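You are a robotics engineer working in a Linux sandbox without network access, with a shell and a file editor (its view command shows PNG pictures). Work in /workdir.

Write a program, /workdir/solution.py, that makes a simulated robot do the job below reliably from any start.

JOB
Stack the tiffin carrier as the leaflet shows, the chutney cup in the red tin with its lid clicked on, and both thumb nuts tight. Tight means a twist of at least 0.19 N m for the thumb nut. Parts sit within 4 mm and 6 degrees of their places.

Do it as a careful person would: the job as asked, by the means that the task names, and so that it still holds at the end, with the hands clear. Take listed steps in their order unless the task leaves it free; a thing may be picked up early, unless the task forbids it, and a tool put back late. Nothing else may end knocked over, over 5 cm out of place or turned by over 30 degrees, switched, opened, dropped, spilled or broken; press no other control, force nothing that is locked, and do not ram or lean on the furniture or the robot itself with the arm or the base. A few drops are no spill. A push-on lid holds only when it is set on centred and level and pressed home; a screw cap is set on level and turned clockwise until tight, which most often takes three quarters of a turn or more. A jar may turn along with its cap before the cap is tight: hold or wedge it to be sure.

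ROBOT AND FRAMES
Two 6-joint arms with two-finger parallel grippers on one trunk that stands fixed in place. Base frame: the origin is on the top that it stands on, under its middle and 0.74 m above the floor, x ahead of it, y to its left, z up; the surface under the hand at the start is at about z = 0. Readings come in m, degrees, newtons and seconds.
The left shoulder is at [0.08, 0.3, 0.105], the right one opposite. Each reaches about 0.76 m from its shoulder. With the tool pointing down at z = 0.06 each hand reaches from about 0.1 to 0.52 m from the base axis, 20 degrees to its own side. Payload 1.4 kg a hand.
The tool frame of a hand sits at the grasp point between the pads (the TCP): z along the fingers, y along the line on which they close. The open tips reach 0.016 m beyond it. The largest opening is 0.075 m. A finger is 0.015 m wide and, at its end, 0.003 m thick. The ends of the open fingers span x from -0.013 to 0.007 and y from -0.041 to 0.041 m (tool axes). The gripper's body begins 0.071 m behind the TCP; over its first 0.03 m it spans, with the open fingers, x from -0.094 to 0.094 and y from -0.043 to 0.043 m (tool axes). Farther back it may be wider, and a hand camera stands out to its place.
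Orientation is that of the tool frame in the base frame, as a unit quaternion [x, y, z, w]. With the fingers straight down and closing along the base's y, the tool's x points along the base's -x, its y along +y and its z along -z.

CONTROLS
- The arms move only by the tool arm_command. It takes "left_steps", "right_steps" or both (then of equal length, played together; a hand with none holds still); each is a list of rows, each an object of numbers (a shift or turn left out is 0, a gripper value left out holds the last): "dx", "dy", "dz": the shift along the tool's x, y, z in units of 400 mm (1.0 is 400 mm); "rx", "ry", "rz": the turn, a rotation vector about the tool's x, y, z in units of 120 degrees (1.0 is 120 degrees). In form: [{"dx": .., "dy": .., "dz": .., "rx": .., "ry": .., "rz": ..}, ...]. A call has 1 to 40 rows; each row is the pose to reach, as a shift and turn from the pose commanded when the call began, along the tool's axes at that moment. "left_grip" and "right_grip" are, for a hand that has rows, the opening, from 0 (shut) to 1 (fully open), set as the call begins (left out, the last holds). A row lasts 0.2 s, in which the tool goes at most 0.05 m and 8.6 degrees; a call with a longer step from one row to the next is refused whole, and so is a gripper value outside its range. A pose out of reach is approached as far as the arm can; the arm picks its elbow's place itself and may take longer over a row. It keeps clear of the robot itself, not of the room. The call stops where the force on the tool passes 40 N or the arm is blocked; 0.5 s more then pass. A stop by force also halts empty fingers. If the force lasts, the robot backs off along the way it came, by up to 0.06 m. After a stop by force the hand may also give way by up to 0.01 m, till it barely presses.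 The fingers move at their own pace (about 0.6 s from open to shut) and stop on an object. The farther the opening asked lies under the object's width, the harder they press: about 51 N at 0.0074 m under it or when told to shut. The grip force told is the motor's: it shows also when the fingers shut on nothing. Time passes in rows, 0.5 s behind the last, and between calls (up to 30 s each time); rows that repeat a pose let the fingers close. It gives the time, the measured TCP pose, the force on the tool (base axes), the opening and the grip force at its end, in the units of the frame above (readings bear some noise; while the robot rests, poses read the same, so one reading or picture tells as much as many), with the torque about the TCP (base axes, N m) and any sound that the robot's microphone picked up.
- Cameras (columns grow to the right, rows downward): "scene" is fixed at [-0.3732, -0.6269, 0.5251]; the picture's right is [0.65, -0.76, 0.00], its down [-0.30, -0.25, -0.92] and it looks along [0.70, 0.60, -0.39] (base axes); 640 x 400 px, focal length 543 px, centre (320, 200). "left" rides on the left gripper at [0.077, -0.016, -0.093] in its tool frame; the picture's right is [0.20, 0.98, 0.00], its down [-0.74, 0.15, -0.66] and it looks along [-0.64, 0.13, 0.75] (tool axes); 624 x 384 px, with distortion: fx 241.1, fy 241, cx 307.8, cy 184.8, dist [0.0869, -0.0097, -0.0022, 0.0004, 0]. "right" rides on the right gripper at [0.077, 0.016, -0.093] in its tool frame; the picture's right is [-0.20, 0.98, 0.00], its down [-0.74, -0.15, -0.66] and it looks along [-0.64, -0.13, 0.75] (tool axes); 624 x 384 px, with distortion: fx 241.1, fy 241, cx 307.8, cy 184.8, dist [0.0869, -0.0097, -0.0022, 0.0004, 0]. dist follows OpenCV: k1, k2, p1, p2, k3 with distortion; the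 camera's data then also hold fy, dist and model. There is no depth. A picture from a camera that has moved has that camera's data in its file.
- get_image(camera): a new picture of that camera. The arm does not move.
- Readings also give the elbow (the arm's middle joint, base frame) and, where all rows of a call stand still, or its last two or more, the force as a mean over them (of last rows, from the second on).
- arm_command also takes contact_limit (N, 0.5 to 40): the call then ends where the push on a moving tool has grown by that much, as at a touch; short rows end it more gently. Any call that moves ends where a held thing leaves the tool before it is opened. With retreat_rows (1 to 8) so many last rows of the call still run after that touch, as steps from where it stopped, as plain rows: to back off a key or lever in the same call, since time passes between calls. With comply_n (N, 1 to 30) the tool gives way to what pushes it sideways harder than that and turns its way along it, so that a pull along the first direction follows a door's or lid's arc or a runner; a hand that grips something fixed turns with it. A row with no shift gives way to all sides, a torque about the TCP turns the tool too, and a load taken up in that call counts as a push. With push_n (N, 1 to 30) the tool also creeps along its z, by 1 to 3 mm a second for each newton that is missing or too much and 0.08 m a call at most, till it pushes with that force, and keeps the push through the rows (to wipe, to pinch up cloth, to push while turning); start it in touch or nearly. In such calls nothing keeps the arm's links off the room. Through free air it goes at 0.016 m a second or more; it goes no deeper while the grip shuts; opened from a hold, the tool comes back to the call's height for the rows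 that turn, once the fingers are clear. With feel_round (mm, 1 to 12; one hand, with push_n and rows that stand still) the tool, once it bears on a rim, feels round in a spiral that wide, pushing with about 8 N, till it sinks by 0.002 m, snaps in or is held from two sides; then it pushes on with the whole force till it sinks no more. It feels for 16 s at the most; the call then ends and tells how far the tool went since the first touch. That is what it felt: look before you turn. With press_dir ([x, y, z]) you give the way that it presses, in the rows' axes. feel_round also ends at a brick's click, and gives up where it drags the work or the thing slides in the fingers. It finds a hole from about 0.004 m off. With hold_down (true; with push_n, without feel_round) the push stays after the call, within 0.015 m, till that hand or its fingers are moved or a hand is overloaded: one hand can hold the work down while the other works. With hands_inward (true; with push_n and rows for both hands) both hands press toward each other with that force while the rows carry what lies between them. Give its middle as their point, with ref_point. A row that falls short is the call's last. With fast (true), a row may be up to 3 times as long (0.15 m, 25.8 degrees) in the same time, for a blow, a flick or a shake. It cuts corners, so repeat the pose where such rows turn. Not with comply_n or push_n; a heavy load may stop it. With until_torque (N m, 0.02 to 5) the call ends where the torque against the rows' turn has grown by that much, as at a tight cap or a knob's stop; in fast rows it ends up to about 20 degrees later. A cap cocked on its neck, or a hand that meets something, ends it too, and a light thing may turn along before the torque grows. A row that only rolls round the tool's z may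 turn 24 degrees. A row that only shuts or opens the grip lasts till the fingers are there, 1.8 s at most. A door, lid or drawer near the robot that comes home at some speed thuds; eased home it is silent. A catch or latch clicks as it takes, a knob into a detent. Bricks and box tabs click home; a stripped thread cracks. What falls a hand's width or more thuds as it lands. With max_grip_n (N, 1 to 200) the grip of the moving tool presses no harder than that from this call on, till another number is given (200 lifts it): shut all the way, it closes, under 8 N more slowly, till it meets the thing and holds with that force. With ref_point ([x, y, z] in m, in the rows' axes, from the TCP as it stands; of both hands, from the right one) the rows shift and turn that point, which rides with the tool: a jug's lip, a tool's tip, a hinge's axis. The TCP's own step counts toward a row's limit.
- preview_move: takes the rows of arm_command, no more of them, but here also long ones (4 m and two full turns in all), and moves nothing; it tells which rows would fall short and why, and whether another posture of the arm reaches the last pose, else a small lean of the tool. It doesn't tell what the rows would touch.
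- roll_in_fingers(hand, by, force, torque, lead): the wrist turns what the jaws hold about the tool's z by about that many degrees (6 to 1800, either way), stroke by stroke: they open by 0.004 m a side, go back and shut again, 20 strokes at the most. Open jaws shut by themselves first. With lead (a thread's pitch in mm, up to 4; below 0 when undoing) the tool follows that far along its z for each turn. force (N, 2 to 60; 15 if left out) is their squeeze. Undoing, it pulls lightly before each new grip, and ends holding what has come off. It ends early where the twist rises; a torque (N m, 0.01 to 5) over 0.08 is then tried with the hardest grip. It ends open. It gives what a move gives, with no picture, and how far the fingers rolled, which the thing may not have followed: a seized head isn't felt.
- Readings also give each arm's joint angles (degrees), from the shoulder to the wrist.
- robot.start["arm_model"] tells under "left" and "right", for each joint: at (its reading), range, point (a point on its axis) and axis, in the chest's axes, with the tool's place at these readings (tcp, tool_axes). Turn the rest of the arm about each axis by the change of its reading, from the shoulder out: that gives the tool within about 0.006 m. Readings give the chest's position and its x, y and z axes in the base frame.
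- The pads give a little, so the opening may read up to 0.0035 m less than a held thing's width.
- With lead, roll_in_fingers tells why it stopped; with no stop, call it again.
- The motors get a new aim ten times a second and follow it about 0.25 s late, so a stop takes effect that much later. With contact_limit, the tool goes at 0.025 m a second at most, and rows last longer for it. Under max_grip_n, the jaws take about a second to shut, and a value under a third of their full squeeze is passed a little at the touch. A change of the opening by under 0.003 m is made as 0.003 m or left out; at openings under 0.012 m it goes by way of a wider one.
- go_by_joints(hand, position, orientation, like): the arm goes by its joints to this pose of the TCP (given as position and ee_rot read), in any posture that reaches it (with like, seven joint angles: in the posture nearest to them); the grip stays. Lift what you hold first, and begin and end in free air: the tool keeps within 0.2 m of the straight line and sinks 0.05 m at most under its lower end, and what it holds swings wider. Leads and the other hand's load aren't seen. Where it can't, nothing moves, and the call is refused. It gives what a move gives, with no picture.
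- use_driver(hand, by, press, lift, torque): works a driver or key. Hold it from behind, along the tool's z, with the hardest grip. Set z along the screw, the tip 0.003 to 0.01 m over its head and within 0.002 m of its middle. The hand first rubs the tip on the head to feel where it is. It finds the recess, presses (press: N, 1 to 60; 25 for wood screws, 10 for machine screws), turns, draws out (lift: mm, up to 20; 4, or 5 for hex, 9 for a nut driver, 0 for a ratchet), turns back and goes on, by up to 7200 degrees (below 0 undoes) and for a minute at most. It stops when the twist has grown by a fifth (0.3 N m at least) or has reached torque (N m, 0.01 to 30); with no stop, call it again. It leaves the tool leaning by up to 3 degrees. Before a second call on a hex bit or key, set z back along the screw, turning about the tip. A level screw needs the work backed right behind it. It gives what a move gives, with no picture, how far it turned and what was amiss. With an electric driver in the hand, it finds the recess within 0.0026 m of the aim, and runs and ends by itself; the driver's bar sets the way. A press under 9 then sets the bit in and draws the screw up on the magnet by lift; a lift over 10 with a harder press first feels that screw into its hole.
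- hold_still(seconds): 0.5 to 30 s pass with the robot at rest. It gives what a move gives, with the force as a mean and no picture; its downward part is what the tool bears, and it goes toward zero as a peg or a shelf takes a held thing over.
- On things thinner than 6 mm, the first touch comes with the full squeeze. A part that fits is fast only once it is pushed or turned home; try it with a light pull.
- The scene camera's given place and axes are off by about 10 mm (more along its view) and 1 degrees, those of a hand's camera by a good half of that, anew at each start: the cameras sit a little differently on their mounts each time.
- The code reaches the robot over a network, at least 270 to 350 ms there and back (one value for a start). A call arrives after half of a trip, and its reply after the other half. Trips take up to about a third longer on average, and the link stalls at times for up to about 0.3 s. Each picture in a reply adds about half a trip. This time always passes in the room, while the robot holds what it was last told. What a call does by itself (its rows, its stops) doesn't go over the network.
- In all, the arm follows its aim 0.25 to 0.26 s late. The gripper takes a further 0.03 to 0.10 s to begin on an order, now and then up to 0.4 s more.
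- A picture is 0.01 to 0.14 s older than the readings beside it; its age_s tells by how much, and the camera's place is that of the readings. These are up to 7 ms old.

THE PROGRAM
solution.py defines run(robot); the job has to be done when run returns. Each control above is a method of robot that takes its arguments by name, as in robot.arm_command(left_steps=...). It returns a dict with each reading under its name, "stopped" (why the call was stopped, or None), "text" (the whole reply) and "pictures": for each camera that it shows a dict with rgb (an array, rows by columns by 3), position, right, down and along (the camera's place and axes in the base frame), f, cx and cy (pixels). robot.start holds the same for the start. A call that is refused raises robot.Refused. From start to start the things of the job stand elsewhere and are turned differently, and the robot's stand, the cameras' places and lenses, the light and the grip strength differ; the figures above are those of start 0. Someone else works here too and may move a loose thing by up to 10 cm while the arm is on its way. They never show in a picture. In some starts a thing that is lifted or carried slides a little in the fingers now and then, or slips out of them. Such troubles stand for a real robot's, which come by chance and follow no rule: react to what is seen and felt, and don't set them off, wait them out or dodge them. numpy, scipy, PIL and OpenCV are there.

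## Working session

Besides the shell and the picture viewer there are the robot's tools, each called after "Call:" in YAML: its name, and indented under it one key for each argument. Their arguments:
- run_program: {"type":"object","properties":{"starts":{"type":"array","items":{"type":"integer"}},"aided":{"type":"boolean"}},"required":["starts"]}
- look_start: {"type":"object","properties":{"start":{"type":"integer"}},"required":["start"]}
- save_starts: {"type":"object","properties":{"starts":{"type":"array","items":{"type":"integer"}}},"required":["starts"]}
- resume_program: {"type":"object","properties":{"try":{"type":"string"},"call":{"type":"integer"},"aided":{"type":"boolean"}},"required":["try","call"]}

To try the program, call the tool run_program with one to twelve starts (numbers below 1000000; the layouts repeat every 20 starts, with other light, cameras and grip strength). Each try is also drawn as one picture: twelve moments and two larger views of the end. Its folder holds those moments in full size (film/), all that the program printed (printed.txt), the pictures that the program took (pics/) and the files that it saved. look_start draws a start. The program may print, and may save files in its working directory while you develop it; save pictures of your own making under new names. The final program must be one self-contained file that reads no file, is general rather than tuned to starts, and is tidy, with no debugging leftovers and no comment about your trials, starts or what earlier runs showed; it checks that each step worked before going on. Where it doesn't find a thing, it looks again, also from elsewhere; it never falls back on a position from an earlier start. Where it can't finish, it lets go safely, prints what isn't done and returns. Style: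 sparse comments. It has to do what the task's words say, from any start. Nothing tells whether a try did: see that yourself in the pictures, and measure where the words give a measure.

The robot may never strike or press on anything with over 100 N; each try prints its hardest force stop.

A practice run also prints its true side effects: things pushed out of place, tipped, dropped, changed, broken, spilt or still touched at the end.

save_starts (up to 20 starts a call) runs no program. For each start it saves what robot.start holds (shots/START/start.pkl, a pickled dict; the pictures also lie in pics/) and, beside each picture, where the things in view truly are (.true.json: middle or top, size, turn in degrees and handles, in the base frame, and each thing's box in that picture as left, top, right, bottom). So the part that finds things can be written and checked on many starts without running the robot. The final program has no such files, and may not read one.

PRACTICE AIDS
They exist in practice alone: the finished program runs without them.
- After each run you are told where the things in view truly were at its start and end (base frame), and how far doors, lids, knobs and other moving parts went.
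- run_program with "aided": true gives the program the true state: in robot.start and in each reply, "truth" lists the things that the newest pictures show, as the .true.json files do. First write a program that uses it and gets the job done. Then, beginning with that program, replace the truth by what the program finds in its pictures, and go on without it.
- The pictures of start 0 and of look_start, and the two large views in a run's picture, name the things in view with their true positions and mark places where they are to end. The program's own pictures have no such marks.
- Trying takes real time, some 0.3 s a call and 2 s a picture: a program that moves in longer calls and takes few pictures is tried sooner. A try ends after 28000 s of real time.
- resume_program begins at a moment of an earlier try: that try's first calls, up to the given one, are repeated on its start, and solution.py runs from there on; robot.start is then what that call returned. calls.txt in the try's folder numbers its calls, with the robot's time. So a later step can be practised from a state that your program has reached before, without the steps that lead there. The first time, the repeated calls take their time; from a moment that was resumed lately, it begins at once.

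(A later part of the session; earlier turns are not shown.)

View /workdir/tmp/a.png

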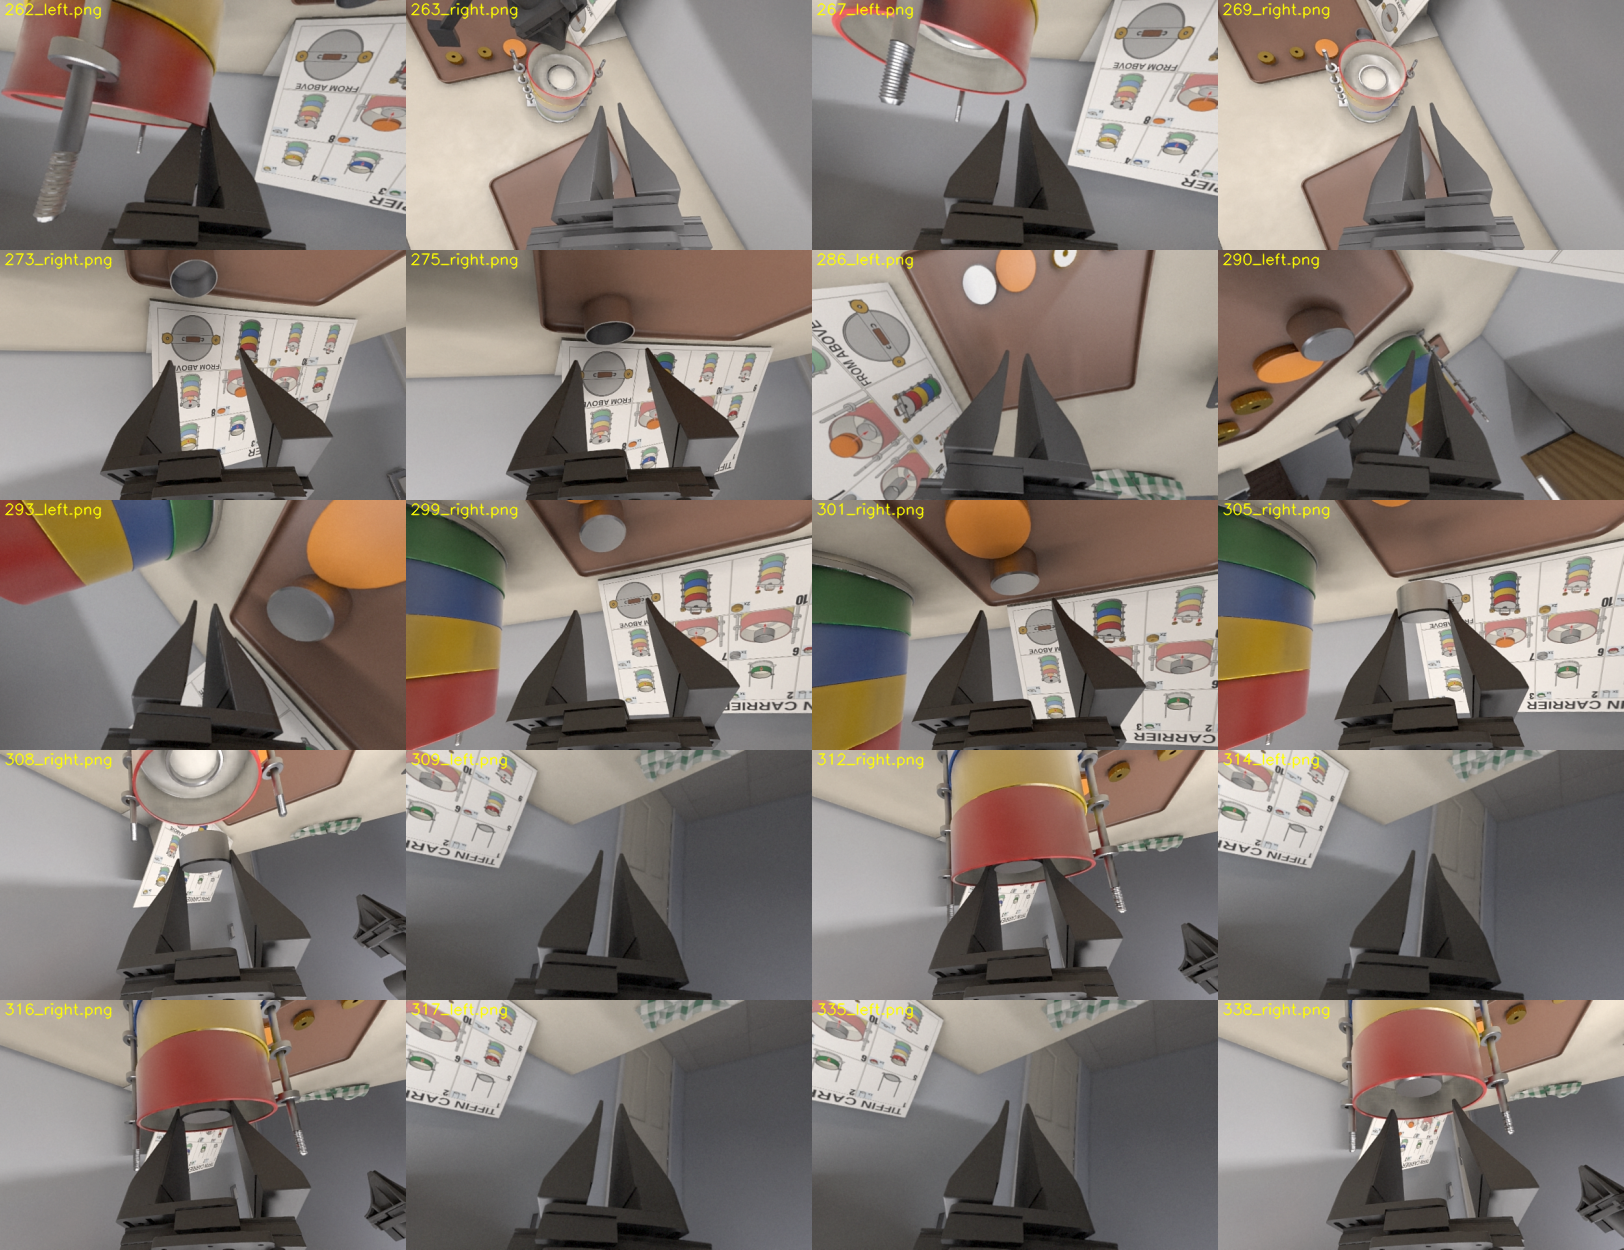

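```bash
cd /workdir; sed -n 1,137p src/scene.py; sed -n 193,390p src/scene.py
```

```text
# ---------------------------------------------------------------- the scene

DRIFT = spread_of(0.7, 0.7, 0.15, 0.15)
JITTER = spread_of(0.1, 0.1, 0.06, 0.06)
FLOOR = spread_of(0.15, 0.15, 0.25, 0.15)
SLACK = spread_of(0.8, 0.8, 0.5, 0.5)
YAWS = np.arange(-90, 90, 2.5)
BOSSES = circles(*((radius, z) for radius in (0.004, 0.0065) for z in (-0.0085, -0.0075, 0.0075, 0.0085)))


class Hand:
    def __init__(self, tracker, side, start):
        data, read = start["pictures"][side], read_pose(side, start)
        self.side, self.lens, self.mount = side, Lens(data), inv(read) @ camera_pose(data)
        self.linkage = Linkage(tracker, side, inverse(side, read))
        self.tool = Node(tracker, self.linkage, np.eye(4), DRIFT)
        self.camera = Node(tracker, self.tool, self.mount, spread_of(3.5, 7, 0.4, 0.4))
        self.opening, self.finger_fits = start[side + "_opening"], []

    def moved_to(self, q):
        keep = np.exp(-norm(q - self.linkage.q) / 60)
        self.linkage.move_to(q)
        self.tool.local = twist(keep * untwist(self.tool.local))
        self.tool.loosen(DRIFT * np.sqrt(1 - keep ** 2), keep)

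    def joints_for(self, T):
        """The joint readings at which the tool truly stands at T."""
        q = inverse(self.side, inv(self.linkage.base) @ T @ inv(self.tool.local))
        return q - self.linkage.bend(q - self.linkage.errors[:6])

    def pose_at(self, q):
        return self.linkage.base @ forward(self.side, q + self.linkage.bend(q)) @ self.tool.local


class Thing(Node):
    """A part; mark is the height of its plainest outline, and it can come to rest tipped by the angles in falls."""

    def __init__(self, tracker, name, shape, radius, height, mark, weight, eared=True, falls=()):
        super().__init__(tracker, None, np.eye(4), FLOOR)
        self.name, self.shape, self.radius, self.height, self.mark = name, shape, radius, height, mark
        self.weight, self.eared, self.floor = weight, eared, 0.0 if name == "frame" else TRAY
        self.known, self.tumbled, self.misses, self.votes, self.doubt = False, False, 0, np.zeros(len(YAWS)), 0.0
        self.middle = shift(0, 0, np.mean(shape.tubes[0][3:]))
        self.rests = [np.eye(4)] + [raised(turn("x", a), -apply(turn("x", a), shape.points)[:, 2].min()) for a in falls]
        edge = shape.points[::len(shape.points) // 50 + 1]
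        self.balls = np.c_[edge, np.full(len(edge), 0.002)]

    def held(self):
        return self.parent is not None and not isinstance(self.parent, Thing)

    def lose(self):
        self.attach(None)
        self.known, self.tumbled = False, True

    def rolls(self):
        return self.tumbled and not self.eared

    def leeway(self):
        """How far it may have slid in the fingers or been pushed without anyone knowing."""
        if self.held() or self.tumbled:
            return spread_of(2.5, 2.5, 3.5, 4 * self.eared)
        return spread_of(2.5, 0.5, 0.4, 3 * self.eared)

    def yaw_known(self):
        rivals = np.abs(wrap(YAWS - YAWS[self.votes.argmax()], 180)) > 10
        return not self.eared or self.name == "handle" or self.votes.max() - self.votes[rivals].max() > 12

    def template(self, rest):
        """The outline that gives it away from above: its points, normals and height, and the yaws to try."""
        if tilt_of(rest) > 1:
            eye = apply(inv(rest), UP)
            points, tangents, _ = self.shape.outline(eye)
            along = tangents @ rest[:2, :3].T
            level = norm(along, axis=1) > 0.4 * norm(tangents, axis=1)
            shown = np.flatnonzero(level & ~self.shape.hides(points, eye))
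            shown = shown[::len(shown) // 60 + 1]
            points, yaws = apply(rest, points[shown]), range(0, 360, 5 if self.eared else 20)
            return points[:, :2], along[shown, ::-1] * (1, -1), points[:, 2].mean(), yaws
        if self.name == "handle":
            points = [(x, y) for x in np.linspace(-0.074, 0.074, 20) for y in (-0.0108, 0.0108)]
            points += [(x, y) for x in (-0.078, 0.078) for y in np.linspace(-0.007, 0.007, 6)]
            return np.array(points), np.repeat([(0, 1), (1, 0)], (40, 12), 0), self.mark, range(0, 180, 5)
        a = np.arange(40) * np.pi / 20
        normals = np.c_[np.cos(a), np.sin(a)]
        return normals * self.radius, normals, self.mark, [0]


class Scene:
    def __init__(self, start):
        self.tracker = tracker = Tracker()
        self.hands = {side: Hand(tracker, side, start) for side in SIDES}
        self.tins = [Thing(tracker, colour + " tin", tin_shape(colour), TIN_RADIUS, TIN_HEIGHT, TIN_HEIGHT, 0.9)
                     for colour in ("green", "blue", "yellow", "red")]
        self.cap = Thing(tracker, "cup lid", cap_shape(), CAP_RADIUS, CAP_HEIGHT, CAP_HEIGHT, 0.05, False, [180])
        self.frame = Thing(tracker, "frame", frame_shape(), 0.057, ROD_TOP, 0.0083, 2.0)
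        self.lid = Thing(tracker, "tiffin lid", lid_shape(), 0.0553, 0.0251, 0.0086, 0.7)
        self.handle = Thing(tracker, "handle", handle_shape(), 0.03, 0.041, 0.004, 0.5, True, [97])
        self.cup = Thing(tracker, "chutney cup", cup_shape(), CUP_RADIUS, CUP_HEIGHT, CUP_HEIGHT, 0.2, False, [90, 180])
        self.nuts = [Thing(tracker, name, nut_shape(), NUT_RADIUS, NUT_HEIGHT, NUT_HEIGHT, 0.2, False, [42, 90, 180])
                     for name in ("first thumb nut", "second thumb nut")]
        self.things = self.tins + [self.cap, self.lid, self.frame, self.handle, self.cup] + self.nuts
        self.album, self.focus, self.homes, self.limits = [], [], {}, (np.inf, np.inf)
        self.rims = np.zeros(GRID.shape[:2])

    def loose(self):
        return [thing for thing in self.things if thing.known and thing.parent is None]

    def stack(self):
        return [thing for thing in self.things if thing.parent is self.frame and thing.eared]

    def near(self):
        """The things that matter to the work in hand."""
        return [thing for thing in self.things if thing in self.focus + [self.frame] + self.stack()[-2:]]

    def read(self, reading):
        for side, hand in self.hands.items():
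            hand.moved_to(inverse(side, read_pose(side, reading)))
            hand.opening = reading[side + "_opening"]

    def room(self, balls, skip=()):
        """For each ball, the way to the table, the camera pole, the nearest thing or what stands behind the things."""
        x, y, z, radius = np.moveaxis(balls, -1, 0)
        floor = min([TRAY] + [max(apply(thing.pose(), thing.shape.points)[:, 2].min(), 0) for thing in skip])
        limit = np.where(y > self.frame.pose()[1, 3] - 0.1, *self.limits)
        behind = np.maximum(limit + 0.3 * z - x, z - 0.29)
        room = np.minimum.reduce([z - floor, np.hypot(x, y) - 0.065, behind]) - radius
        for thing in self.things:
            if (thing.known or thing is self.frame) and thing not in skip and not thing.held():
                T = thing.pose()
                near = np.hypot(x - T[0, 3], y - T[1, 3]) < 0.12 + radius
                near &= z < T[2, 3] + thing.height + 0.04 + radius
                way = thing.shape.distance(apply(inv(T), balls[near][:, :3])) - radius[near]
                room[near] = np.minimum(room[near], way)
        return room

    def see(self, side, data, things):
        """Take in a picture of a hand's camera; returns the things that it shows where they were expected."""
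        hand, picture = self.hands[side], Picture(data)
        hand.moved_to(inverse(side, camera_pose(data) @ inv(hand.mount)))
        hand.tool.loosen(JITTER)
        picture.side, picture.joints = side, {s: other.linkage.q for s, other in self.hands.items()}
        picture.shapes = {s: hand_shape(s, other.opening) for s, other in self.hands.items()}
        self.album = self.album[-11:] + [picture]
        self.fit_fingers(picture, hand)
        return [thing for thing in things if thing.known and self.track(picture, thing)]

    def review(self, things, pictures):
        """Track things through earlier pictures, taken since they last moved."""
        now = {side: hand.linkage.q for side, hand in self.hands.items()}
        for picture in pictures:
            self.hands[picture.side].moved_to(picture.joints[picture.side])
            for thing in things:
                if thing.known:
                    self.track(picture, thing)
        for side, hand in self.hands.items():
            hand.moved_to(now[side])

    def track(self, picture, thing):
        self.place(picture)
        C, G = thing.seen_from(self.hands[picture.side].camera)
        if norm(C[:3, 3]) > 0.55:
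            return False
        cov = 1.5 * G @ self.tracker.cov @ G.T + np.diag(SLACK ** 2)
        match = self.match(picture, thing, thing.pose(), cov, hops=4 if thing in self.focus else 1)
        if thing in self.focus:
            bold = self.match(picture, thing, thing.pose(), cov + np.diag(thing.leeway() ** 2), hops=8)
            if bold.score() > match.score() + 3 + 0.02 * match.amount and bold.quality > 0.5:
                if bold.twist @ match.prior @ bold.twist > 10:
                    debug("jump", picture.side, thing.name, six(twist(bold.twist)), round(match.quality, 2), round(bold.quality, 2))
                    thing.loosen(thing.leeway())
                match = bold
        debug("track", picture, thing, match)
        if match.amount < 8 or match.quality < 0.45 or match.surprise > 30:
            thing.misses += match.amount > 15 and match.quality < 0.4
            return False
        self.tracker.absorb_match(G, match, FLOOR)
        thing.misses = 0
        if thing.tumbled and thing in self.nuts:
            self.check_boss(picture, thing, match)
        if not thing.yaw_known():
            self.place(picture)
            thing.votes = thing.votes + self.yaw_support(picture, thing, thing.pose())
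            change = wrap(YAWS[thing.votes.argmax()] - yaw_of(thing.pose()), 180)
            if abs(change) > 3:
                thing.local = thing.local @ turn("z", change)
                thing.loosen(spread_of(0.3, 0, 0, 3), np.r_[np.ones(5), 0])
        return True

    def check_boss(self, picture, nut, match):
        """Only its boss tells which way up a nut lies; turn the estimate over if the boss shows at the other end."""
        C = match.pose() @ nut.middle
        rays = BOSSES - inv(C)[:3, 3]
        x, y, z = (BOSSES + np.linspace(-0.02, 0.02, 41)[:, None, None] * rays / norm(rays, axis=1, keepdims=True)).T
        clear = ~((np.hypot(x, y) < NUT_RADIUS + 0.0007) & (np.abs(z) < 0.0059)).any(1)
        clear &= picture.visible(BOSSES, Shape(), C, match.others)
        brass = picture.coloured(nut.shape, picture.project(apply(C, BOSSES)))
        nut.doubt = max(nut.doubt + np.mean(clear * brass * np.sign(BOSSES[:, 2])), -0.4)
        debug("note flip", nut.name, *np.round([match.quality, clear.mean(), np.mean(clear * brass * np.sign(BOSSES[:, 2])), nut.doubt], 2).tolist())
        if nut.doubt > 0.08:
            nut.reset(nut.parent, nut.local @ nut.middle @ turn("x", 180) @ inv(nut.middle), nut.leeway() / 2)
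            nut.doubt = -nut.doubt

    def yaw_support(self, picture, thing, T):
        """How well the picture shows the ears of a thing that lies at T, for each of YAWS."""
        support = []
        for yaw in YAWS:
            C = inv(picture.camera) @ T @ turn("z", yaw - yaw_of(T))
            points, normals, weights = picture.trace(thing.shape, C, picture.hands, beyond=0.058)
            pixels = picture.project(apply(C, points))
            support.append(sum(picture.edges.support(pixels, normals, reach) for reach in (1, 3)) @ weights)
        return np.array(support)

    def candidates(self, picture, thing, rest, floor):
        """The likeliest poses of a thing that lies on a floor in one of its attitudes."""
        points, normals, height, yaws = thing.template(rest)
        plan, pad = picture.plan_view(floor + height), 45
        padded, (rows, columns) = np.pad(plan, ((0, 0), (pad, pad), (pad, pad))), plan.shape[1:]
        best, which = np.zeros((2, rows, columns), np.int16)
        for yaw in yaws:
            R, score = turn("z", yaw)[:2, :2], np.zeros_like(best)
            for k, (u, v) in zip(bin_of(normals @ R.T), np.round(points @ R.T / CELL).astype(int) + pad):
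                score += padded[k, v:v + rows, u:u + columns]
            best, which = np.maximum(best, score), np.where(score > best, yaw, which)
        if floor > TRAY:
            best *= norm(GRID - self.frame.pose()[:2, 3], axis=2) < (0.13 if thing.eared else 0.06)
        peaks = np.argwhere((best == ndimage.maximum_filter(best, 9)) & (best > 12 * len(points)))
        found = []
        for v, u in peaks[np.argsort(-best[tuple(peaks.T)])][:40]:
            T = standing(*GRID[v, u], floor, which[v, u]) @ rest
            if self.vacant(thing, T) and picture.colour_match(thing.shape, inv(picture.camera) @ T, []) > 0.3:
                found.append(T)
        return found[:4]

    def vacant(self, thing, T):
        """Whether the thing could lie at T, as far as the others go; one that has fallen may lean on them."""
        for other in self.things:
            twins = other in self.nuts and thing in self.nuts
            if other.known and other not in (thing, thing.parent) and (other.parent is None or twins):
                share = 0.3 if thing.tumbled and not twins else 0.8
                if gap(other.pose() @ other.middle, T @ thing.middle)[0] < share * (other.radius + thing.radius):
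                    return False
        return True

    def floors(self, thing):
        """The heights at which a thing that has fallen may lie: on the table, or on top of the stack."""
        return [TRAY / 2] + [top.pose()[2, 3] + TIN_FLOOR for top in self.stack()[:5][-1:] if not thing.eared]

    def places(self, picture, thing):
        if not thing.tumbled:
            return self.candidates(picture, thing, np.eye(4), thing.floor)
        return [T for floor in self.floors(thing) for rest in thing.rests
                for T in self.candidates(picture, thing, rest, floor)]

    def find(self, thing, pictures, least=0.0, guesses=()):
        """Search the pictures for a thing that lies loose; all that show a place have a say on it."""
        camera, found = self.hands[pictures[-1].side].camera.jacobian(), []
        tilt = 0.5 + deg(np.sqrt(np.trace((camera @ self.tracker.cov @ camera.T)[3:, 3:]) / 3))
        spread, reach = spread_of(4 * tilt, 3 * tilt, tilt, 4 if thing.eared else 0.5), 4
        if thing.tumbled:
            spread, reach = spread_of(4 * tilt, 4 * tilt, 8, 8 if thing.eared else 0.5), np.inf
        cov = np.diag(spread ** 2)
        for picture in pictures:
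            self.place(picture)
        for picture in pictures:
            for T in list(guesses) + self.places(picture, thing):
                if any(gap(T, other)[0] < 0.008 and T[:3, 2] @ other[:3, 2] > 0.95 for _, other in found):
                    continue
                match = self.match(picture, thing, T, cov, reach=reach)
                if thing.eared and thing is not self.handle and match.quality > 0.25:
                    votes = self.yaw_support(picture, thing, picture.camera @ match.pose())
                    T = T @ turn("z", YAWS[votes.argmax()] - yaw_of(T))
                    match = self.match(picture, thing, T, cov, reach=reach)
                if match.amount > 10 and match.quality > 0.5 and match.colour > 0.5:
                    if thing.tumbled:
                        T = picture.camera @ match.pose()
                        if thing in self.nuts and not self.vacant(thing, T):
                            continue
                    views = [match] + [self.match(p, thing, T, cov) for p in pictures if p is not picture]
                    found.append((sum(view.evidence(thing.rolls()) for view in views), T))
                    debug("find", picture, thing, match, T, found[-1][0])
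        evidence, T = max(found, key=lambda f: f[0], default=(0, None))
        if evidence > least:
            up = 0.3 if thing is self.frame else 2.5 if self.homes else 1
            upright = spread_of(5 * tilt, up, 0.4, 4 if thing.eared else 0.5)
            thing.reset(None, T, spread / 1.5 if thing.tumbled else upright)
            thing.known, thing.misses, thing.votes = True, 0, np.zeros(len(YAWS))
        return evidence > least

    def relocate(self, pictures):
        """Find the carrier by the tin or the lid on top of its stack."""
        frame, top, spread = self.frame, self.stack()[:5][-1], spread_of(5, 1, 0.5, 4)
        before, yaw, cov, upper = frame.local, yaw_of(top.pose()), np.diag(spread ** 2), self.stack()[-2:]

        def fit():
            return sum(self.match(p, t, t.pose(), cov).score() for p in pictures for t in upper), frame.local

        for picture in pictures:
            self.place(picture)
        options = [fit()]
        for T in [top.pose()] + [T for p in pictures for T in self.candidates(p, top, np.eye(4), top.pose()[2, 3])]:
            frame.local, votes = standing(*T[:2, 3], before[2, 3], yaw_of(before)), 0
            for picture in pictures:
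                change = picture.camera @ self.match(picture, top, top.pose(), cov, reach=4).pose() @ inv(top.pose())
                votes += sum(self.yaw_support(picture, thing, change @ thing.pose()) for thing in [frame] + upper)
            frame.local = frame.local @ turn("z", wrap(YAWS[votes.argmax()] - yaw, 180))
            options.append(fit())
        score, best = max(options, key=lambda option: option[0])
        debug("note relocate", [round(o[0]) for o in options])
        frame.reset(None, best if score > 15 else before, spread)
        return score > 15

    def orient(self, thing, pictures, guesses):
        """Try every attitude for a round thing that has fallen, at the place where the first picture showed it."""
        for picture in pictures:
            self.place(picture)
        eye, middle, poses = pictures[0].camera[:3, 3], (thing.pose() @ thing.middle)[:3, 3], list(guesses)
        floor = min(self.floors(thing), key=lambda z: abs(z - middle[2]))
        rests = thing.rests + [turn("x", aslant) for aslant in (20, 160)]
        yaws = [range(0, 360, 15) if 1 < tilt_of(rest) < 179 else [0] for rest in rests]
        for T in [thing.pose()] + [turn("z", yaw) @ rest for rest, some in zip(rests, yaws) for yaw in some]:
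            T = pose(T[:3, :3], np.zeros(3)) @ inv(thing.middle)
            height = floor - apply(T, thing.shape.points)[:, 2].min()
            poses.append(shift(*eye + (middle - eye) * (height - eye[2]) / (middle[2] - eye[2])) @ T)
        spread = spread_of(4, 4, 5, 0.5)
        fits = [[self.match(picture, thing, T, np.diag(spread ** 2)) for picture in pictures] for T in poses]
        best = np.argmax([sum(view.score() + 0.1 * view.amount for view in views) for views in fits])
        debug("note orient", round(tilt_of(poses[best])), [(round(v.score()), round(v.quality, 2), round(v.colour, 2)) for v in fits[best]])
        agreeing = sum(view.amount > 10 and view.quality > 0.48 and view.colour > 0.5 for view in fits[best])
        if agreeing >= len(pictures) - 1:
            thing.reset(None, poses[best], spread)
            thing.known, thing.misses, thing.doubt = True, 0, 0.0
        return thing.known
```

```bash
cd /workdir; cat src/picture.py; cat src/track.py; cat tmp/off.py
```

```text
# ---------------------------------------------------------------- pictures

BINS = 8
WORTH = 20
ELITE = 24
RANDOM = np.random.default_rng(0)


def camera_pose(data):
    return pose(Rotation.from_matrix(np.c_[data["right"], data["down"], data["along"]]).as_matrix(), data["position"])


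def bin_of(normals):
    return np.round(np.arctan2(normals[:, 1], normals[:, 0]) / np.pi * BINS).astype(int) % BINS


class Edges:
    """The edges of an image, by direction."""

    def __init__(self, tone, grain=None):
        self.slope = [cv2.Scharr(tone, cv2.CV_32F, dx, 1 - dx, scale=1 / 32) for dx in (1, 0)]
        self.grain = grain or max(0.35, float(np.median(np.sqrt((self.slope[0] ** 2).sum(2)))))
        gx, gy = self.slope
        xx, xy, yy = (gx * gx).sum(2), (gx * gy).sum(2), (gy * gy).sum(2)
        self.ridges, self.maps = [], {}
        for a in np.arange(BINS) * np.pi / BINS:
            c, s = float(np.cos(a)), float(np.sin(a))
            power = np.maximum(3.5 * (c * c * xx + 2 * c * s * xy + s * s * yy) - 2.5 * (xx + yy), 0)
            crest = power > 0.6 * cv2.dilate(power, np.ones((3, 3), np.uint8))
            self.ridges.append((100 * self.belief(np.sqrt(power)) * crest).astype(np.uint8))
        self.ridges = np.array(self.ridges)

    def belief(self, strength):
        return strength ** 2 / (strength ** 2 + (4 * self.grain) ** 2)

    def near(self, reach):
        """For each direction, how much likelier (%) than by chance an edge lies within reach of each pixel."""
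        if reach not in self.maps:
            layers = []
            for ridge in self.ridges:
                wide = cv2.dilate(ridge, np.ones((reach | 1,) * 2, np.uint8)).astype(np.float32)
                wide = cv2.GaussianBlur(wide, (0, 0), 0.2 + 0.35 * reach)
                layers.append(wide - 0.8 * cv2.blur(wide, (4 * reach + 13,) * 2))
            self.maps[reach] = np.array(layers).astype(np.int8)
            self.maps[reach][:, (0, -1)] = self.maps[reach][:, :, (0, -1)] = 0
        return self.maps[reach]

    def support(self, pixels, normals, reach):
        maps = self.near(reach)
        u, v = (np.clip(pixels[..., i] + 0.5, 0, maps.shape[2 - i] - 1).astype(np.int32) for i in (0, 1))
        return maps[bin_of(normals), v, u] / np.float32(100)

    def nearest(self, pixels, normals, spread):
        """Like offsets, but coarse, and for many sets of points at once."""
        steps = (np.linspace(-2, 2, 11) * spread).astype(np.float32)
        rows, columns = self.ridges.shape[1:]
        u, v = (pixels[..., i, None] + (0.5 + normals[:, i, None] * steps).astype(np.float32) for i in (0, 1))
        u, v = np.clip(u, 0, columns - 1).astype(np.int32), np.clip(v, 0, rows - 1).astype(np.int32)
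        votes = self.ridges.take((bin_of(normals)[:, None].astype(np.int32) * rows + v) * columns + u)
        votes = (votes * (np.exp(-0.5 * (steps / spread) ** 2) / 100)) ** 2
        return votes @ steps / (votes.sum(-1) + 1e-6), np.sqrt(votes.max(-1))

    def offsets(self, pixels, normals, spread):
        """For each point, the way along its normal to the likeliest edge, and the trust in that edge."""
        reach = int(np.ceil(2.5 * spread)) + 2
        steps = np.arange(-reach, reach + 0.1, 0.5)
        gx, gy = (sample(g, pixels[:, None] + steps[:, None] * normals[:, None]) for g in self.slope)
        nx, ny = (normals[:, None, i:i + 1].astype(np.float32) for i in (0, 1))
        s = np.sqrt(np.maximum(((gx * nx + gy * ny) ** 2 - 1.5 * (gy * nx - gx * ny) ** 2).sum(2), 0))
        s = ndimage.gaussian_filter1d(s, 0.8, axis=1)
        a, b, c = s[:, :-2], s[:, 1:-1], s[:, 2:]
        peak = (b > a) & (b >= c)
        at = steps[1:-1] + np.where(peak, 0.25 * (a - c) / np.minimum(a - 2 * b + c, -1e-6), 0)
        vote = peak * self.belief(b) * (b / (s.max(1, keepdims=True) + 1e-6)) ** 0.5 * np.exp(-0.5 * (at / spread) ** 2)
        best = np.arange(len(vote)), vote.argmax(1)
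        return at[best], vote[best]


def sample(image, pixels):
    pixels = pixels.astype(np.float32)
    return cv2.remap(image, pixels[..., 0], pixels[..., 1], cv2.INTER_LINEAR, borderMode=cv2.BORDER_REPLICATE)


class Lens:
    def __init__(self, data):
        self.size = np.array(np.shape(data["rgb"])[1::-1])
        self.focal = float(data["f"]), float(data.get("fy", data["f"]))
        self.centre = float(data["cx"]), float(data["cy"])
        self.dist = [float(k) for k in data.get("dist", np.zeros(5))]

    def project(self, points):
        z = np.maximum(points[..., 2], 1e-3)
        x, y = np.clip(points[..., 0] / z, -2.2, 2.2), np.clip(points[..., 1] / z, -2.2, 2.2)
        k1, k2, p1, p2, k3 = self.dist
        r = x * x + y * y
        radial = 1 + r * (k1 + r * (k2 + r * k3))
        u = x * radial + 2 * p1 * x * y + p2 * (r + 2 * x * x)
        v = y * radial + p1 * (r + 2 * y * y) + 2 * p2 * x * y
        return np.stack([u * self.focal[0] + self.centre[0], v * self.focal[1] + self.centre[1]], -1)

    def shows(self, points, border=4):
        pixels = self.project(points)
        return (points[..., 2] > 0.015) & ((pixels > border) & (pixels < self.size - 1 - border)).all(-1)


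class Picture(Lens):
    def __init__(self, data):
        super().__init__(data)
        self.rgb = cv2.GaussianBlur(np.asarray(data["rgb"], np.float32), (0, 0), 0.7)
        self.tone = 60 * np.log1p(self.rgb / 40)
        self.edges = Edges(self.tone)
        self.blinded = cv2.erode((self.rgb.min(2) > 245).astype(np.uint8), np.ones((7, 7), np.uint8))

    def visible(self, points, shape, C, others):
        """Which points of a shape at C (camera frame) are in plain view."""
        seen = self.shows(apply(C, points))
        u, v = self.project(apply(C, points[seen])).astype(int).T
        seen[seen] = self.blinded[v, u] == 0
        if shape.hides_itself:
            seen[seen] = ~shape.hides(points[seen], inv(C)[:3, 3])
        for other, D in others:
            seen[seen] = ~other.hides(apply(inv(D) @ C, points[seen]), inv(D)[:3, 3], 0.001)
        return seen

    def trace(self, shape, C, others, beyond=0.0):
        """The shape's visible edge points, with their normals in the picture and their weights."""
        points, tangents, weights = shape.outline(inv(C)[:3, 3])
        seen = norm(points[:, :2], axis=1) >= beyond
        seen[seen] = self.visible(points[seen], shape, C, others)
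        points = points[seen]
        along = self.project(apply(C, points + tangents[seen])) - self.project(apply(C, points))
        length = norm(along, axis=1) + 1e-9
        return points, np.c_[-along[:, 1], along[:, 0]] / length[:, None], weights[seen] * np.minimum(length / 4, 1)

    def motion(self, points, normals, C):
        """How far the points move along their normals as C is twisted."""
        pixels = self.project(apply(C, points))
        moved = (self.project(apply(C, points + step)) for step in 1e-5 * np.eye(3))
        J = np.stack([((there - pixels) * normals).sum(1) for there in moved], 1) / 1e-5
        return pixels, np.c_[J, np.cross(points, J)]

    def colour_match(self, shape, C, others):
        spots = shape.spots if shape.low_spots is None or unit(inv(C)[:3, 3])[2] > 0.3 else shape.low_spots
        spots = spots[self.visible(spots, shape, C, others)]
        return float(self.coloured(shape, self.project(apply(C, spots))).mean()) if len(spots) > 3 else 0.0

    def coloured(self, shape, pixels):
        colours = sample(self.rgb, pixels[None])
        if shape.tinted:
            colours = np.average(colours, 1, np.ptp(colours[0], axis=1) ** 2 + 1)[None].astype(np.float32)
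        hue, saturation, value = cv2.cvtColor(colours, cv2.COLOR_RGB2HSV)[0].T
        first, last, least, most = COLOURS[shape.colour]
        least = least * np.interp(value, (225, 255), (1, 0.5))
        return ((hue - first) % 360 < last - first) & (saturation >= least) & (saturation <= most)

    def plan_view(self, z):
        """The edges of the plane at height z, seen from above on the table's grid."""
        points = apply(inv(self.camera), np.dstack([GRID, np.full(GRID.shape[:2], z)])).astype(np.float32)
        usable = self.shows(points) & (norm(points, axis=2) < 0.62)
        return Edges(sample(self.tone, self.project(points)), self.edges.grain).near(3) * usable


CELL = 0.002
GRID = np.dstack(np.meshgrid(np.arange(0.0, 0.68, CELL), np.arange(-0.76, 0.76, CELL)))


class Match:
    """A shape fitted to a picture, starting at C, whose twist has the covariance cov."""

    def __init__(self, picture, shape, C, cov, others, reach=np.inf, hops=2):
        self.picture, self.shape, self.start, self.others = picture, shape, C, others
        self.twist, self.amount, self.quality, self.contrast, self.colour, self.surprise = np.zeros(6), 0, 0, 0, 0, 0
        self.prior = np.linalg.inv(cov)
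        if self.retrace() and self.search(np.linalg.cholesky(cov), reach, hops):
            self.refine()

    def pose(self):
        return self.start @ twist(self.twist)

    def score(self):
        return (self.quality - 0.4) * self.amount - 0.5 * self.surprise

    def evidence(self, lenient):
        return (self.contrast - (0.28 if lenient else 0.36)) * np.sqrt(self.amount) * (self.amount > 8)

    def retrace(self):
        self.points, self.normals, self.weights = self.picture.trace(self.shape, self.pose(), self.others)
        self.amount = self.weights.sum()
        return self.amount > 4

    def pixels_at(self, twists, points):
        R = self.start[:3, :3] @ Rotation.from_rotvec(twists[:, 3:]).as_matrix()
        points = points @ R.transpose(0, 2, 1) + apply(self.start, twists[:, :3])[:, None]
        return self.picture.project(points.astype(np.float32))

    def ranked(self, tries, root, level):
        every = len(self.points) // (150 if level > 1 else 300) + 1
        pixels = self.pixels_at(tries @ root.T, self.points[::every])
        support = every * self.picture.edges.support(pixels, self.normals[::every], level) @ self.weights[::every]
        return tries[np.argsort((tries ** 2).sum(1) * (1 if level > 1 else 0.5) - support)]

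    def snap(self, tries, root):
        """Pull each of the tries onto the edges next to it."""
        every = len(self.points) // 150 + 1
        points, normals, weights = self.points[::every], self.normals[::every], self.weights[::every] * every
        J = self.picture.motion(points, normals, self.pose())[1] @ root
        for spread in (4, 3, 2, 1.3, 1):
            offset, trust = self.picture.edges.nearest(self.pixels_at(tries @ root.T, points), normals, spread)
            weighted = (trust * weights / spread ** 2)[..., None] * J
            pull = (weighted * offset[..., None]).sum(1) - tries
            tries = tries + np.linalg.solve(weighted.swapaxes(1, 2) @ J + np.eye(6), pull[..., None])[..., 0]
        return tries

    def search(self, root, reach, hops):
        """Random search on coarse edge maps, then hops from one close fit to the next."""
        J = self.picture.motion(self.points, self.normals, self.start)[1] @ root
        power, axes = np.linalg.eigh(J.T @ (J * self.weights[:, None]) / self.amount)
        pixels, root = np.sqrt(np.maximum(power, 1e-9)), root @ axes
        spread = widest = np.minimum(1.3, reach / pixels)
        best = np.zeros((1, 6))
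        for level in (12, 6, 3):
            if np.prod(np.maximum(1, 6 * spread * pixels / level)) > 800 or level == 3:
                count = int(np.clip(40 * np.prod(np.maximum(1, 3 * spread * pixels / level)), 200, 2500))
                tries = best[RANDOM.integers(len(best), size=count)] + RANDOM.normal(size=(count, 6)) * spread
                best = self.ranked(np.r_[best, tries], root, level)[:ELITE]
                self.twist, spread = root @ best[0], np.minimum(np.minimum(spread, 0.6), 0.4 * level / pixels)
                if not self.retrace():
                    return False
        spin = inv(root)[:, 5] * norm(root[5]) * np.isinf(reach)
        for _ in range(hops):
            best = self.ranked(np.r_[best[:1], self.snap(best, root)], root, 1)
            self.twist = root @ best[0]
            if not self.retrace():
                return False
            steps = RANDOM.normal(size=(ELITE, 6)) * np.minimum(widest, 4 / pixels) * RANDOM.uniform(0.3, 1, (ELITE, 1))
            best = best[0] + np.r_[[np.zeros(6)], steps, np.outer(np.linspace(-3, 3, 12) + RANDOM.normal() * 0.2, spin)]
        return True

    def refine(self):
        for spread in (2.0, 1.5, 1.2, 1.0, 1.0):
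            pixels, J = self.picture.motion(self.points, self.normals, self.pose())
            offset, trust = self.picture.edges.offsets(pixels, self.normals, spread)
            weighted = J * (trust * self.weights / (1 + trust @ self.weights / WORTH))[:, None]
            self.info = weighted.T @ J
            self.pull = weighted.T @ offset + self.info @ self.twist
            self.twist = np.linalg.solve(self.info + self.prior, self.pull)
            if spread == 1.5 and not self.retrace():
                return
        self.quality = float(trust @ self.weights / self.amount)
        self.contrast = float(self.picture.edges.support(pixels, self.normals, 3) @ self.weights / self.amount)
        self.surprise = float(self.twist @ self.prior @ self.twist)
        if self.shape.colour:
            self.colour = self.picture.colour_match(self.shape, self.pose(), self.others)


# ---------------------------------------------------------------- tracking

class Node:
    """An estimated pose; local is relative to the parent, or to the base if there is none."""

    def __init__(self, tracker, parent, local, spread):
        self.tracker, self.parent, self.local = tracker, parent, local
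        self.slots = tracker.enrol(self, spread)

    def pose(self):
        return self.parent.pose() @ self.local if self.parent else self.local

    def jacobian(self):
        G = np.eye(len(self.tracker.cov))[self.slots]
        return G + adjoint(inv(self.local)) @ self.parent.jacobian() if self.parent else G

    def correct(self, step):
        self.local = self.local @ twist(step)

    def seen_from(self, other):
        if other is None:
            return self.pose(), self.jacobian()
        C = inv(other.pose()) @ self.pose()
        return C, self.jacobian() - adjoint(inv(C)) @ other.jacobian()

    def loosen(self, spread, keep=1.0):
        cov = self.tracker.cov
        cov[self.slots] *= np.reshape(keep, (-1, 1))
        cov[:, self.slots] *= keep
        cov[self.slots, self.slots] += np.diag(spread ** 2)

    def reset(self, parent, local, spread):
        self.parent, self.local = parent, local
        self.loosen(spread, keep=0.0)

    def attach(self, parent):
        A = np.eye(len(self.tracker.cov))
        local, A[self.slots] = self.seen_from(parent)
        self.parent, self.local, self.tracker.cov = parent, local, A @ self.tracker.cov @ A.T


class Linkage(Node):
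    """The true pose of a tool: read joint angles plus their errors, and the sag of the joints."""

    def __init__(self, tracker, side, q):
        self.tracker, self.side, self.q, self.first = tracker, side, q, q
        self.errors = np.array([0, -1.25, 0.8, 0.2, 0, 0, 0, 0, 0.0008, 0.1, 0.6])
        self.slots = tracker.enrol(self, np.r_[[0.45] * 3, 2.4, 1.7, 2.4, [0.0013] * 3, 0.05, 0.15])
        self.correct(0)

    def bend(self, q):
        return self.errors[:6] + burden(self.side, q) * self.errors[[9, 9, 9, 10, 10, 10]]

    def correct(self, step):
        self.errors = self.errors + step
        moved = forward(self.side, self.first + self.bend(self.first)) - forward(self.side, self.first)
        self.base = shift(*(self.errors[6:9] - moved[:3, 3]))
        self.move_to(self.q)

    def move_to(self, q):
        self.q, self.true, self.slopes = q, self.base @ forward(self.side, q + self.bend(q)), None

    def pose(self):
        return self.true

    def jacobian(self):
        if self.slopes is None:
            back, slopes = inv(self.true), np.zeros((6, len(self.tracker.cov)))
            for i, step in enumerate(np.eye(len(self.errors)) * 1e-5):
                self.correct(step)
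                slopes[:, self.slots.start + i] = untwist(back @ self.true) / 1e-5
                self.errors = self.errors - step
            self.correct(0)
            self.slopes = slopes
        return self.slopes


class Tracker:
    """One Kalman filter over the errors of both arms and cameras and the poses of all things."""

    def __init__(self):
        self.cov, self.nodes = np.zeros((0, 0)), []

    def enrol(self, node, spread):
        self.nodes.append(node)
        self.cov = np.diag(np.r_[np.diag(self.cov), spread ** 2])
        return slice(len(self.cov) - len(spread), len(self.cov))

    def absorb(self, G, info, pull):
        link = self.cov @ G.T
        gain = link @ np.linalg.inv(np.eye(len(G)) + info @ G @ link)
        self.cov = self.cov - gain @ info @ link.T
        self.cov = (self.cov + self.cov.T) / 2
        for node in self.nodes:
            node.correct(gain[node.slots] @ pull)

    def absorb_match(self, G, match, floor):
        """No match is trusted beyond floor, a spread about its middle, and a small one less in its distance."""
        middle = np.average(match.points, 0, match.weights)
        depth = max(0.008, 9e-6 / np.average(((match.points - middle) ** 2).sum(1), 0, match.weights))
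        root = np.c_[adjoint(shift(*middle)) * floor, np.r_[depth * (middle - inv(match.start)[:3, 3]), 0, 0, 0]]
        soften = inv(np.eye(6) + match.info @ root @ root.T)
        self.absorb(G, soften @ match.info, soften @ match.pull)

    def assume(self, node, other, local, spread):
        """Take in that node lies at local in the frame of other."""
        C, G = node.seen_from(other)
        self.absorb(G, np.diag(spread ** -2), untwist(inv(C) @ local) / spread ** 2)
# offline harness: restore(run,start,snap) then feed(calls)
exec(open('tmp/lib.py').read());use('kin','shapes','things','picture','track','scene','arm','plan','job','dev')
class R:Refused=KeyError
def restore(run,start,snap):
    global L,LG,JOB,sc
    L=load(run,start);r=R();r.start=None;LG=Logger(r);JOB=resume(LG,f'{run:03d}_start{start}',snap);sc=JOB.scene;TRACE.clear()
    return sc
def feed(calls,things=None):
    for c in calls:
        sc.read(next(L[i][2] for i in range(c,-1,-1) if 'left_position' in L[i][2]))
        for side,p in L[c][2]['pictures'].items():
            LG.truth=L[c][2].get('truth') or [];sc.see(side,dict(p,rgb=cv2.imdecode(p['rgb'],1)),sc.things if things is None else things)
def show(thing,pictures,Ts,half=40,cols=4):
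    ims=[]
    for T in Ts:
      for p in pictures:
        C=T if T.ndim==2 else None;C=inv(p.camera)@T;u=p.project(apply(C,[(0,0,thing.height/2)]))[0].astype(int);k=300/(2*half)
        im=cv2.resize(np.pad(p.rgb.astype(np.uint8),((300,300),(300,300),(0,0)))[u[1]+300-half:u[1]+300+half,u[0]+300-half:u[0]+300+half],(300,300),interpolation=cv2.INTER_CUBIC)
        dots(im,p.project(apply(C,p.trace(thing.shape,C,[])[0]))-(u-half),(255,0,255),k,.8);ims.append(im)
    sheet(ims,cols)
```

Call:
save_starts:
  starts: [1014]

```text
shots/1014: start.pkl, pics/000_scene.true.json, pics/000_right.true.json, pics/000_left.true.json
```

```bash
cd /workdir; grep -E "wound" runs/025_start7/trace.txt | tail -1 | sed 's/.*| frame/frame/'; grep -E "grasp" runs/025_start7/trace.txt | cut -c1-200; sed -n 232,250p runs/027_start1014/calls.txt; cat tmp/lib.py | head -40; cat build.sh; cat tmp/allA.txt
```

```text
frame [ 310.8 -131.4    0.9  -38.2    0.7] [311, -131, 0, 213, 142, 0]
  45  157.6 grasp right green tin off [-2.1 -1.8 -0.1  0.  -0.3  0.1] lean 45 open 23.9 [ 391.3 -518.7    4.5  -86.     0.7] [392, -520, 4, 52, -86, 0]
  78  234.1 grasp left blue tin off [-0.2 -1.4  0.8  0.   0.3  0.1] lean 45 open 23.6 [249.7 170.8   4.7  84.7   0.3] [248, 170, 4, 52, -95, 0]
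 134  366.6 grasp right yellow tin off [ 0.9 -0.6  0.7  0.1  0.1  0.2] lean 15 open 23.8 [ 241.4 -383.     5.    77.9    0.5] [241, -383, 4, 52, 78, 0]
 155  436.3 grasp left yellow tin off [ 0.2  0.1  0.1  0.  -0.1  0. ] lean 45 open 23.9 [ 249.6  171.5    5.  -120.1    0.6] [248, 171, 4, 52, -120, 0]
 206  546.1 grasp left red tin off [-0.4  1.1 -1.  -0.3  0.   0.2] lean 45 open 24.5 [393.3 170.7   3.3 -84.1   0.4] [392, 170, 4, 52, -84, 0]
 261  672.4 grasp right chutney cup off [ 0.8 -2.1  0.8  0.4 -0.1 -0.1] lean 30 open 59.8 [443.7  30.7   2.4   0.    0.3] [442, 30, 4, 28, -26, 0]
 302  762.2 grasp left cup lid off [ 1.2 -0.1  0.  -0.   0.1  0.1] lean 40 open 66.6 [336.1  36.9   3.9   0.    0.2] [335, 35, 4, 14, -90, 0]
 361  904.6 grasp right tiffin lid off [-0.3  1.2 -1.9 -0.1 -0.1  0.2] lean 35 open 39.1 [ 414.7 -351.8    3.5   -0.9    0.2] [415, -351, 4, 31, 179, 1]
 399  991.0 grasp right handle off [-0.7  0.7  1.2 -0.2  0.3 -0.2] lean 27 open 31.5 [ 237.2 -548.8    5.   136.6    0.6] [238, -548, 4, 45, 137, 0]
 439 1070.7 grasp left first thumb nut off [ 0.3 -0.2 -0.1 -0.1  0.2  0. ] lean 35 open 41.0 [254.4   3.2   4.3   0.    0.3] [253, 2, 4, 19, 100, 0]
 490 1195.0 grasp right second thumb nut off [-0.7 -0.2 -0.6  0.  -0.   0.1] lean 30 open 41.0 [187.9  21.5   5.1   0.    0.2] [187, 20, 4, 19, -168, 0]
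232 609.2 s arm_command
233 611.9 s arm_command
234 612.2 s get_image
235 617.8 s arm_command
236 618.2 s get_image
237 621.0 s arm_command
238 622.4 s arm_command
239 624.6 s arm_command
240 628.7 s arm_command
241 629.8 s go_by_joints
242 630.9 s go_by_joints
243 637.5 s arm_command
244 641.3 s arm_command
245 648.1 s arm_command
246 648.5 s get_image
247 656.0 s arm_command
248 661.1 s arm_command
249 661.5 s get_image
250 667.9 s arm_command
import pickle,cv2,numpy as np,glob,sys
np.set_printoptions(precision=4,suppress=True,linewidth=200)
def rundir(n):
    return glob.glob(f'/workdir/runs/{int(n):03d}_*')[0]
def load(n):
    return pickle.load(open(rundir(n)+'/log.pkl','rb'))
def pics(n):
    out=[];last=None
    for i,(name,k,r,note) in enumerate(load(n)):
        if 'left_position' in r:last=r
        for c,p in (r.get('pictures') or {}).items():
            p=dict(p)
            if p['rgb'].ndim<3:p['rgb']=cv2.imdecode(p['rgb'],1)
            p.update(cam=c,call=i,reading=last,truth=r.get('truth'),note=note);out.append(p)
    return out
def sheet(ims,cols,path='/workdir/tmp/a.png',scale=1):
    h=max(i.shape[0] for i in ims);w=max(i.shape[1] for i in ims)
    S=np.zeros((h*((len(ims)+cols-1)//cols),w*cols,3),np.uint8)
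    for k,i in enumerate(ims):S[k//cols*h:k//cols*h+i.shape[0],k%cols*w:k%cols*w+i.shape[1]]=i
    if scale!=1:S=cv2.resize(S,None,fx=scale,fy=scale,interpolation=cv2.INTER_CUBIC if scale>1 else cv2.INTER_AREA)
    cv2.imwrite(path,S[:,:,::-1])
def use(*names):
    for n in names: exec(compile(open(f'/workdir/src/{n}.py').read(),f'/workdir/src/{n}.py','exec'),globals())
def rundir(n,s=None):
    return sorted(glob.glob(f'/workdir/runs/{int(n):03d}_start'+('*' if s is None else str(s))))[0]
def starts(n):
    return sorted(int(d.split('start')[-1]) for d in glob.glob(f'/workdir/runs/{int(n):03d}_start*'))
def load(n,s=None):
    return pickle.load(open(rundir(n,s)+'/log.pkl','rb'))
def pics(n,s=None):
    out=[];last=None
    for i,(name,k,r,note) in enumerate(load(n,s)):
        if 'left_position' in r:last=r
        for c,p in (r.get('pictures') or {}).items():
            p=dict(p)
            if p['rgb'].ndim<3:p['rgb']=cv2.imdecode(p['rgb'],1)
            p.update(cam=c,call=i,reading=last,truth=r.get('truth'),note=note);out.append(p)
    return out
def stated(p):
    return pose(Rotation.from_matrix(np.c_[p['right'],p['down'],p['along']]).as_matrix(),p['position'])
cd /workdir/src; cat kin.py shapes.py things.py picture.py track.py scene.py arm.py plan.py job.py dev.py $@ > ../solution.py; python -c "import ast;ast.parse(open('/workdir/solution.py').read())"
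L17 0-11 sim 1510s cpu 455s bump -4 nuts [(0.37), (0.41)] placed [1, 1, 1, 1, 1, 1, 1, 1, 1, 1] 
     relay yellow tin [(inf), (0.87)] 
     SIM landed yellow tin [250.7 122.1 4. -149.9 0. ]
L4 0-11 sim 1315s cpu 366s bump 0 nuts [(0.36), (0.34)] placed [1, 1, 1, 1, 1, 1, 1, 1, 1, 1] 
     relay blue tin [(1.58), (5.36)] 
     SIM landed blue tin [201.5 221.2 4. -119.9 0. ]
L11 0-11 sim 1408s cpu 446s bump 0 nuts [(0.33), (0.34)] placed [1, 1, 1, 1, 1, 1, 1, 1, 1, 1] 
     relay yellow tin [(9.23), (1.96)] 
     SIM landed yellow tin [247.3 -291.1 4. -89.8 0. ] 
     relay yellow tin [(9.18), (1.96)] 
     SIM landed yellow tin [247.2 -290.9 4. -89.8 0. ]
L18 0-11 sim 1536s cpu 407s bump -4 nuts [(0.41), (0.36)] placed [1, 1, 1, 1, 1, 1, 1, 1, 1, 1]
```

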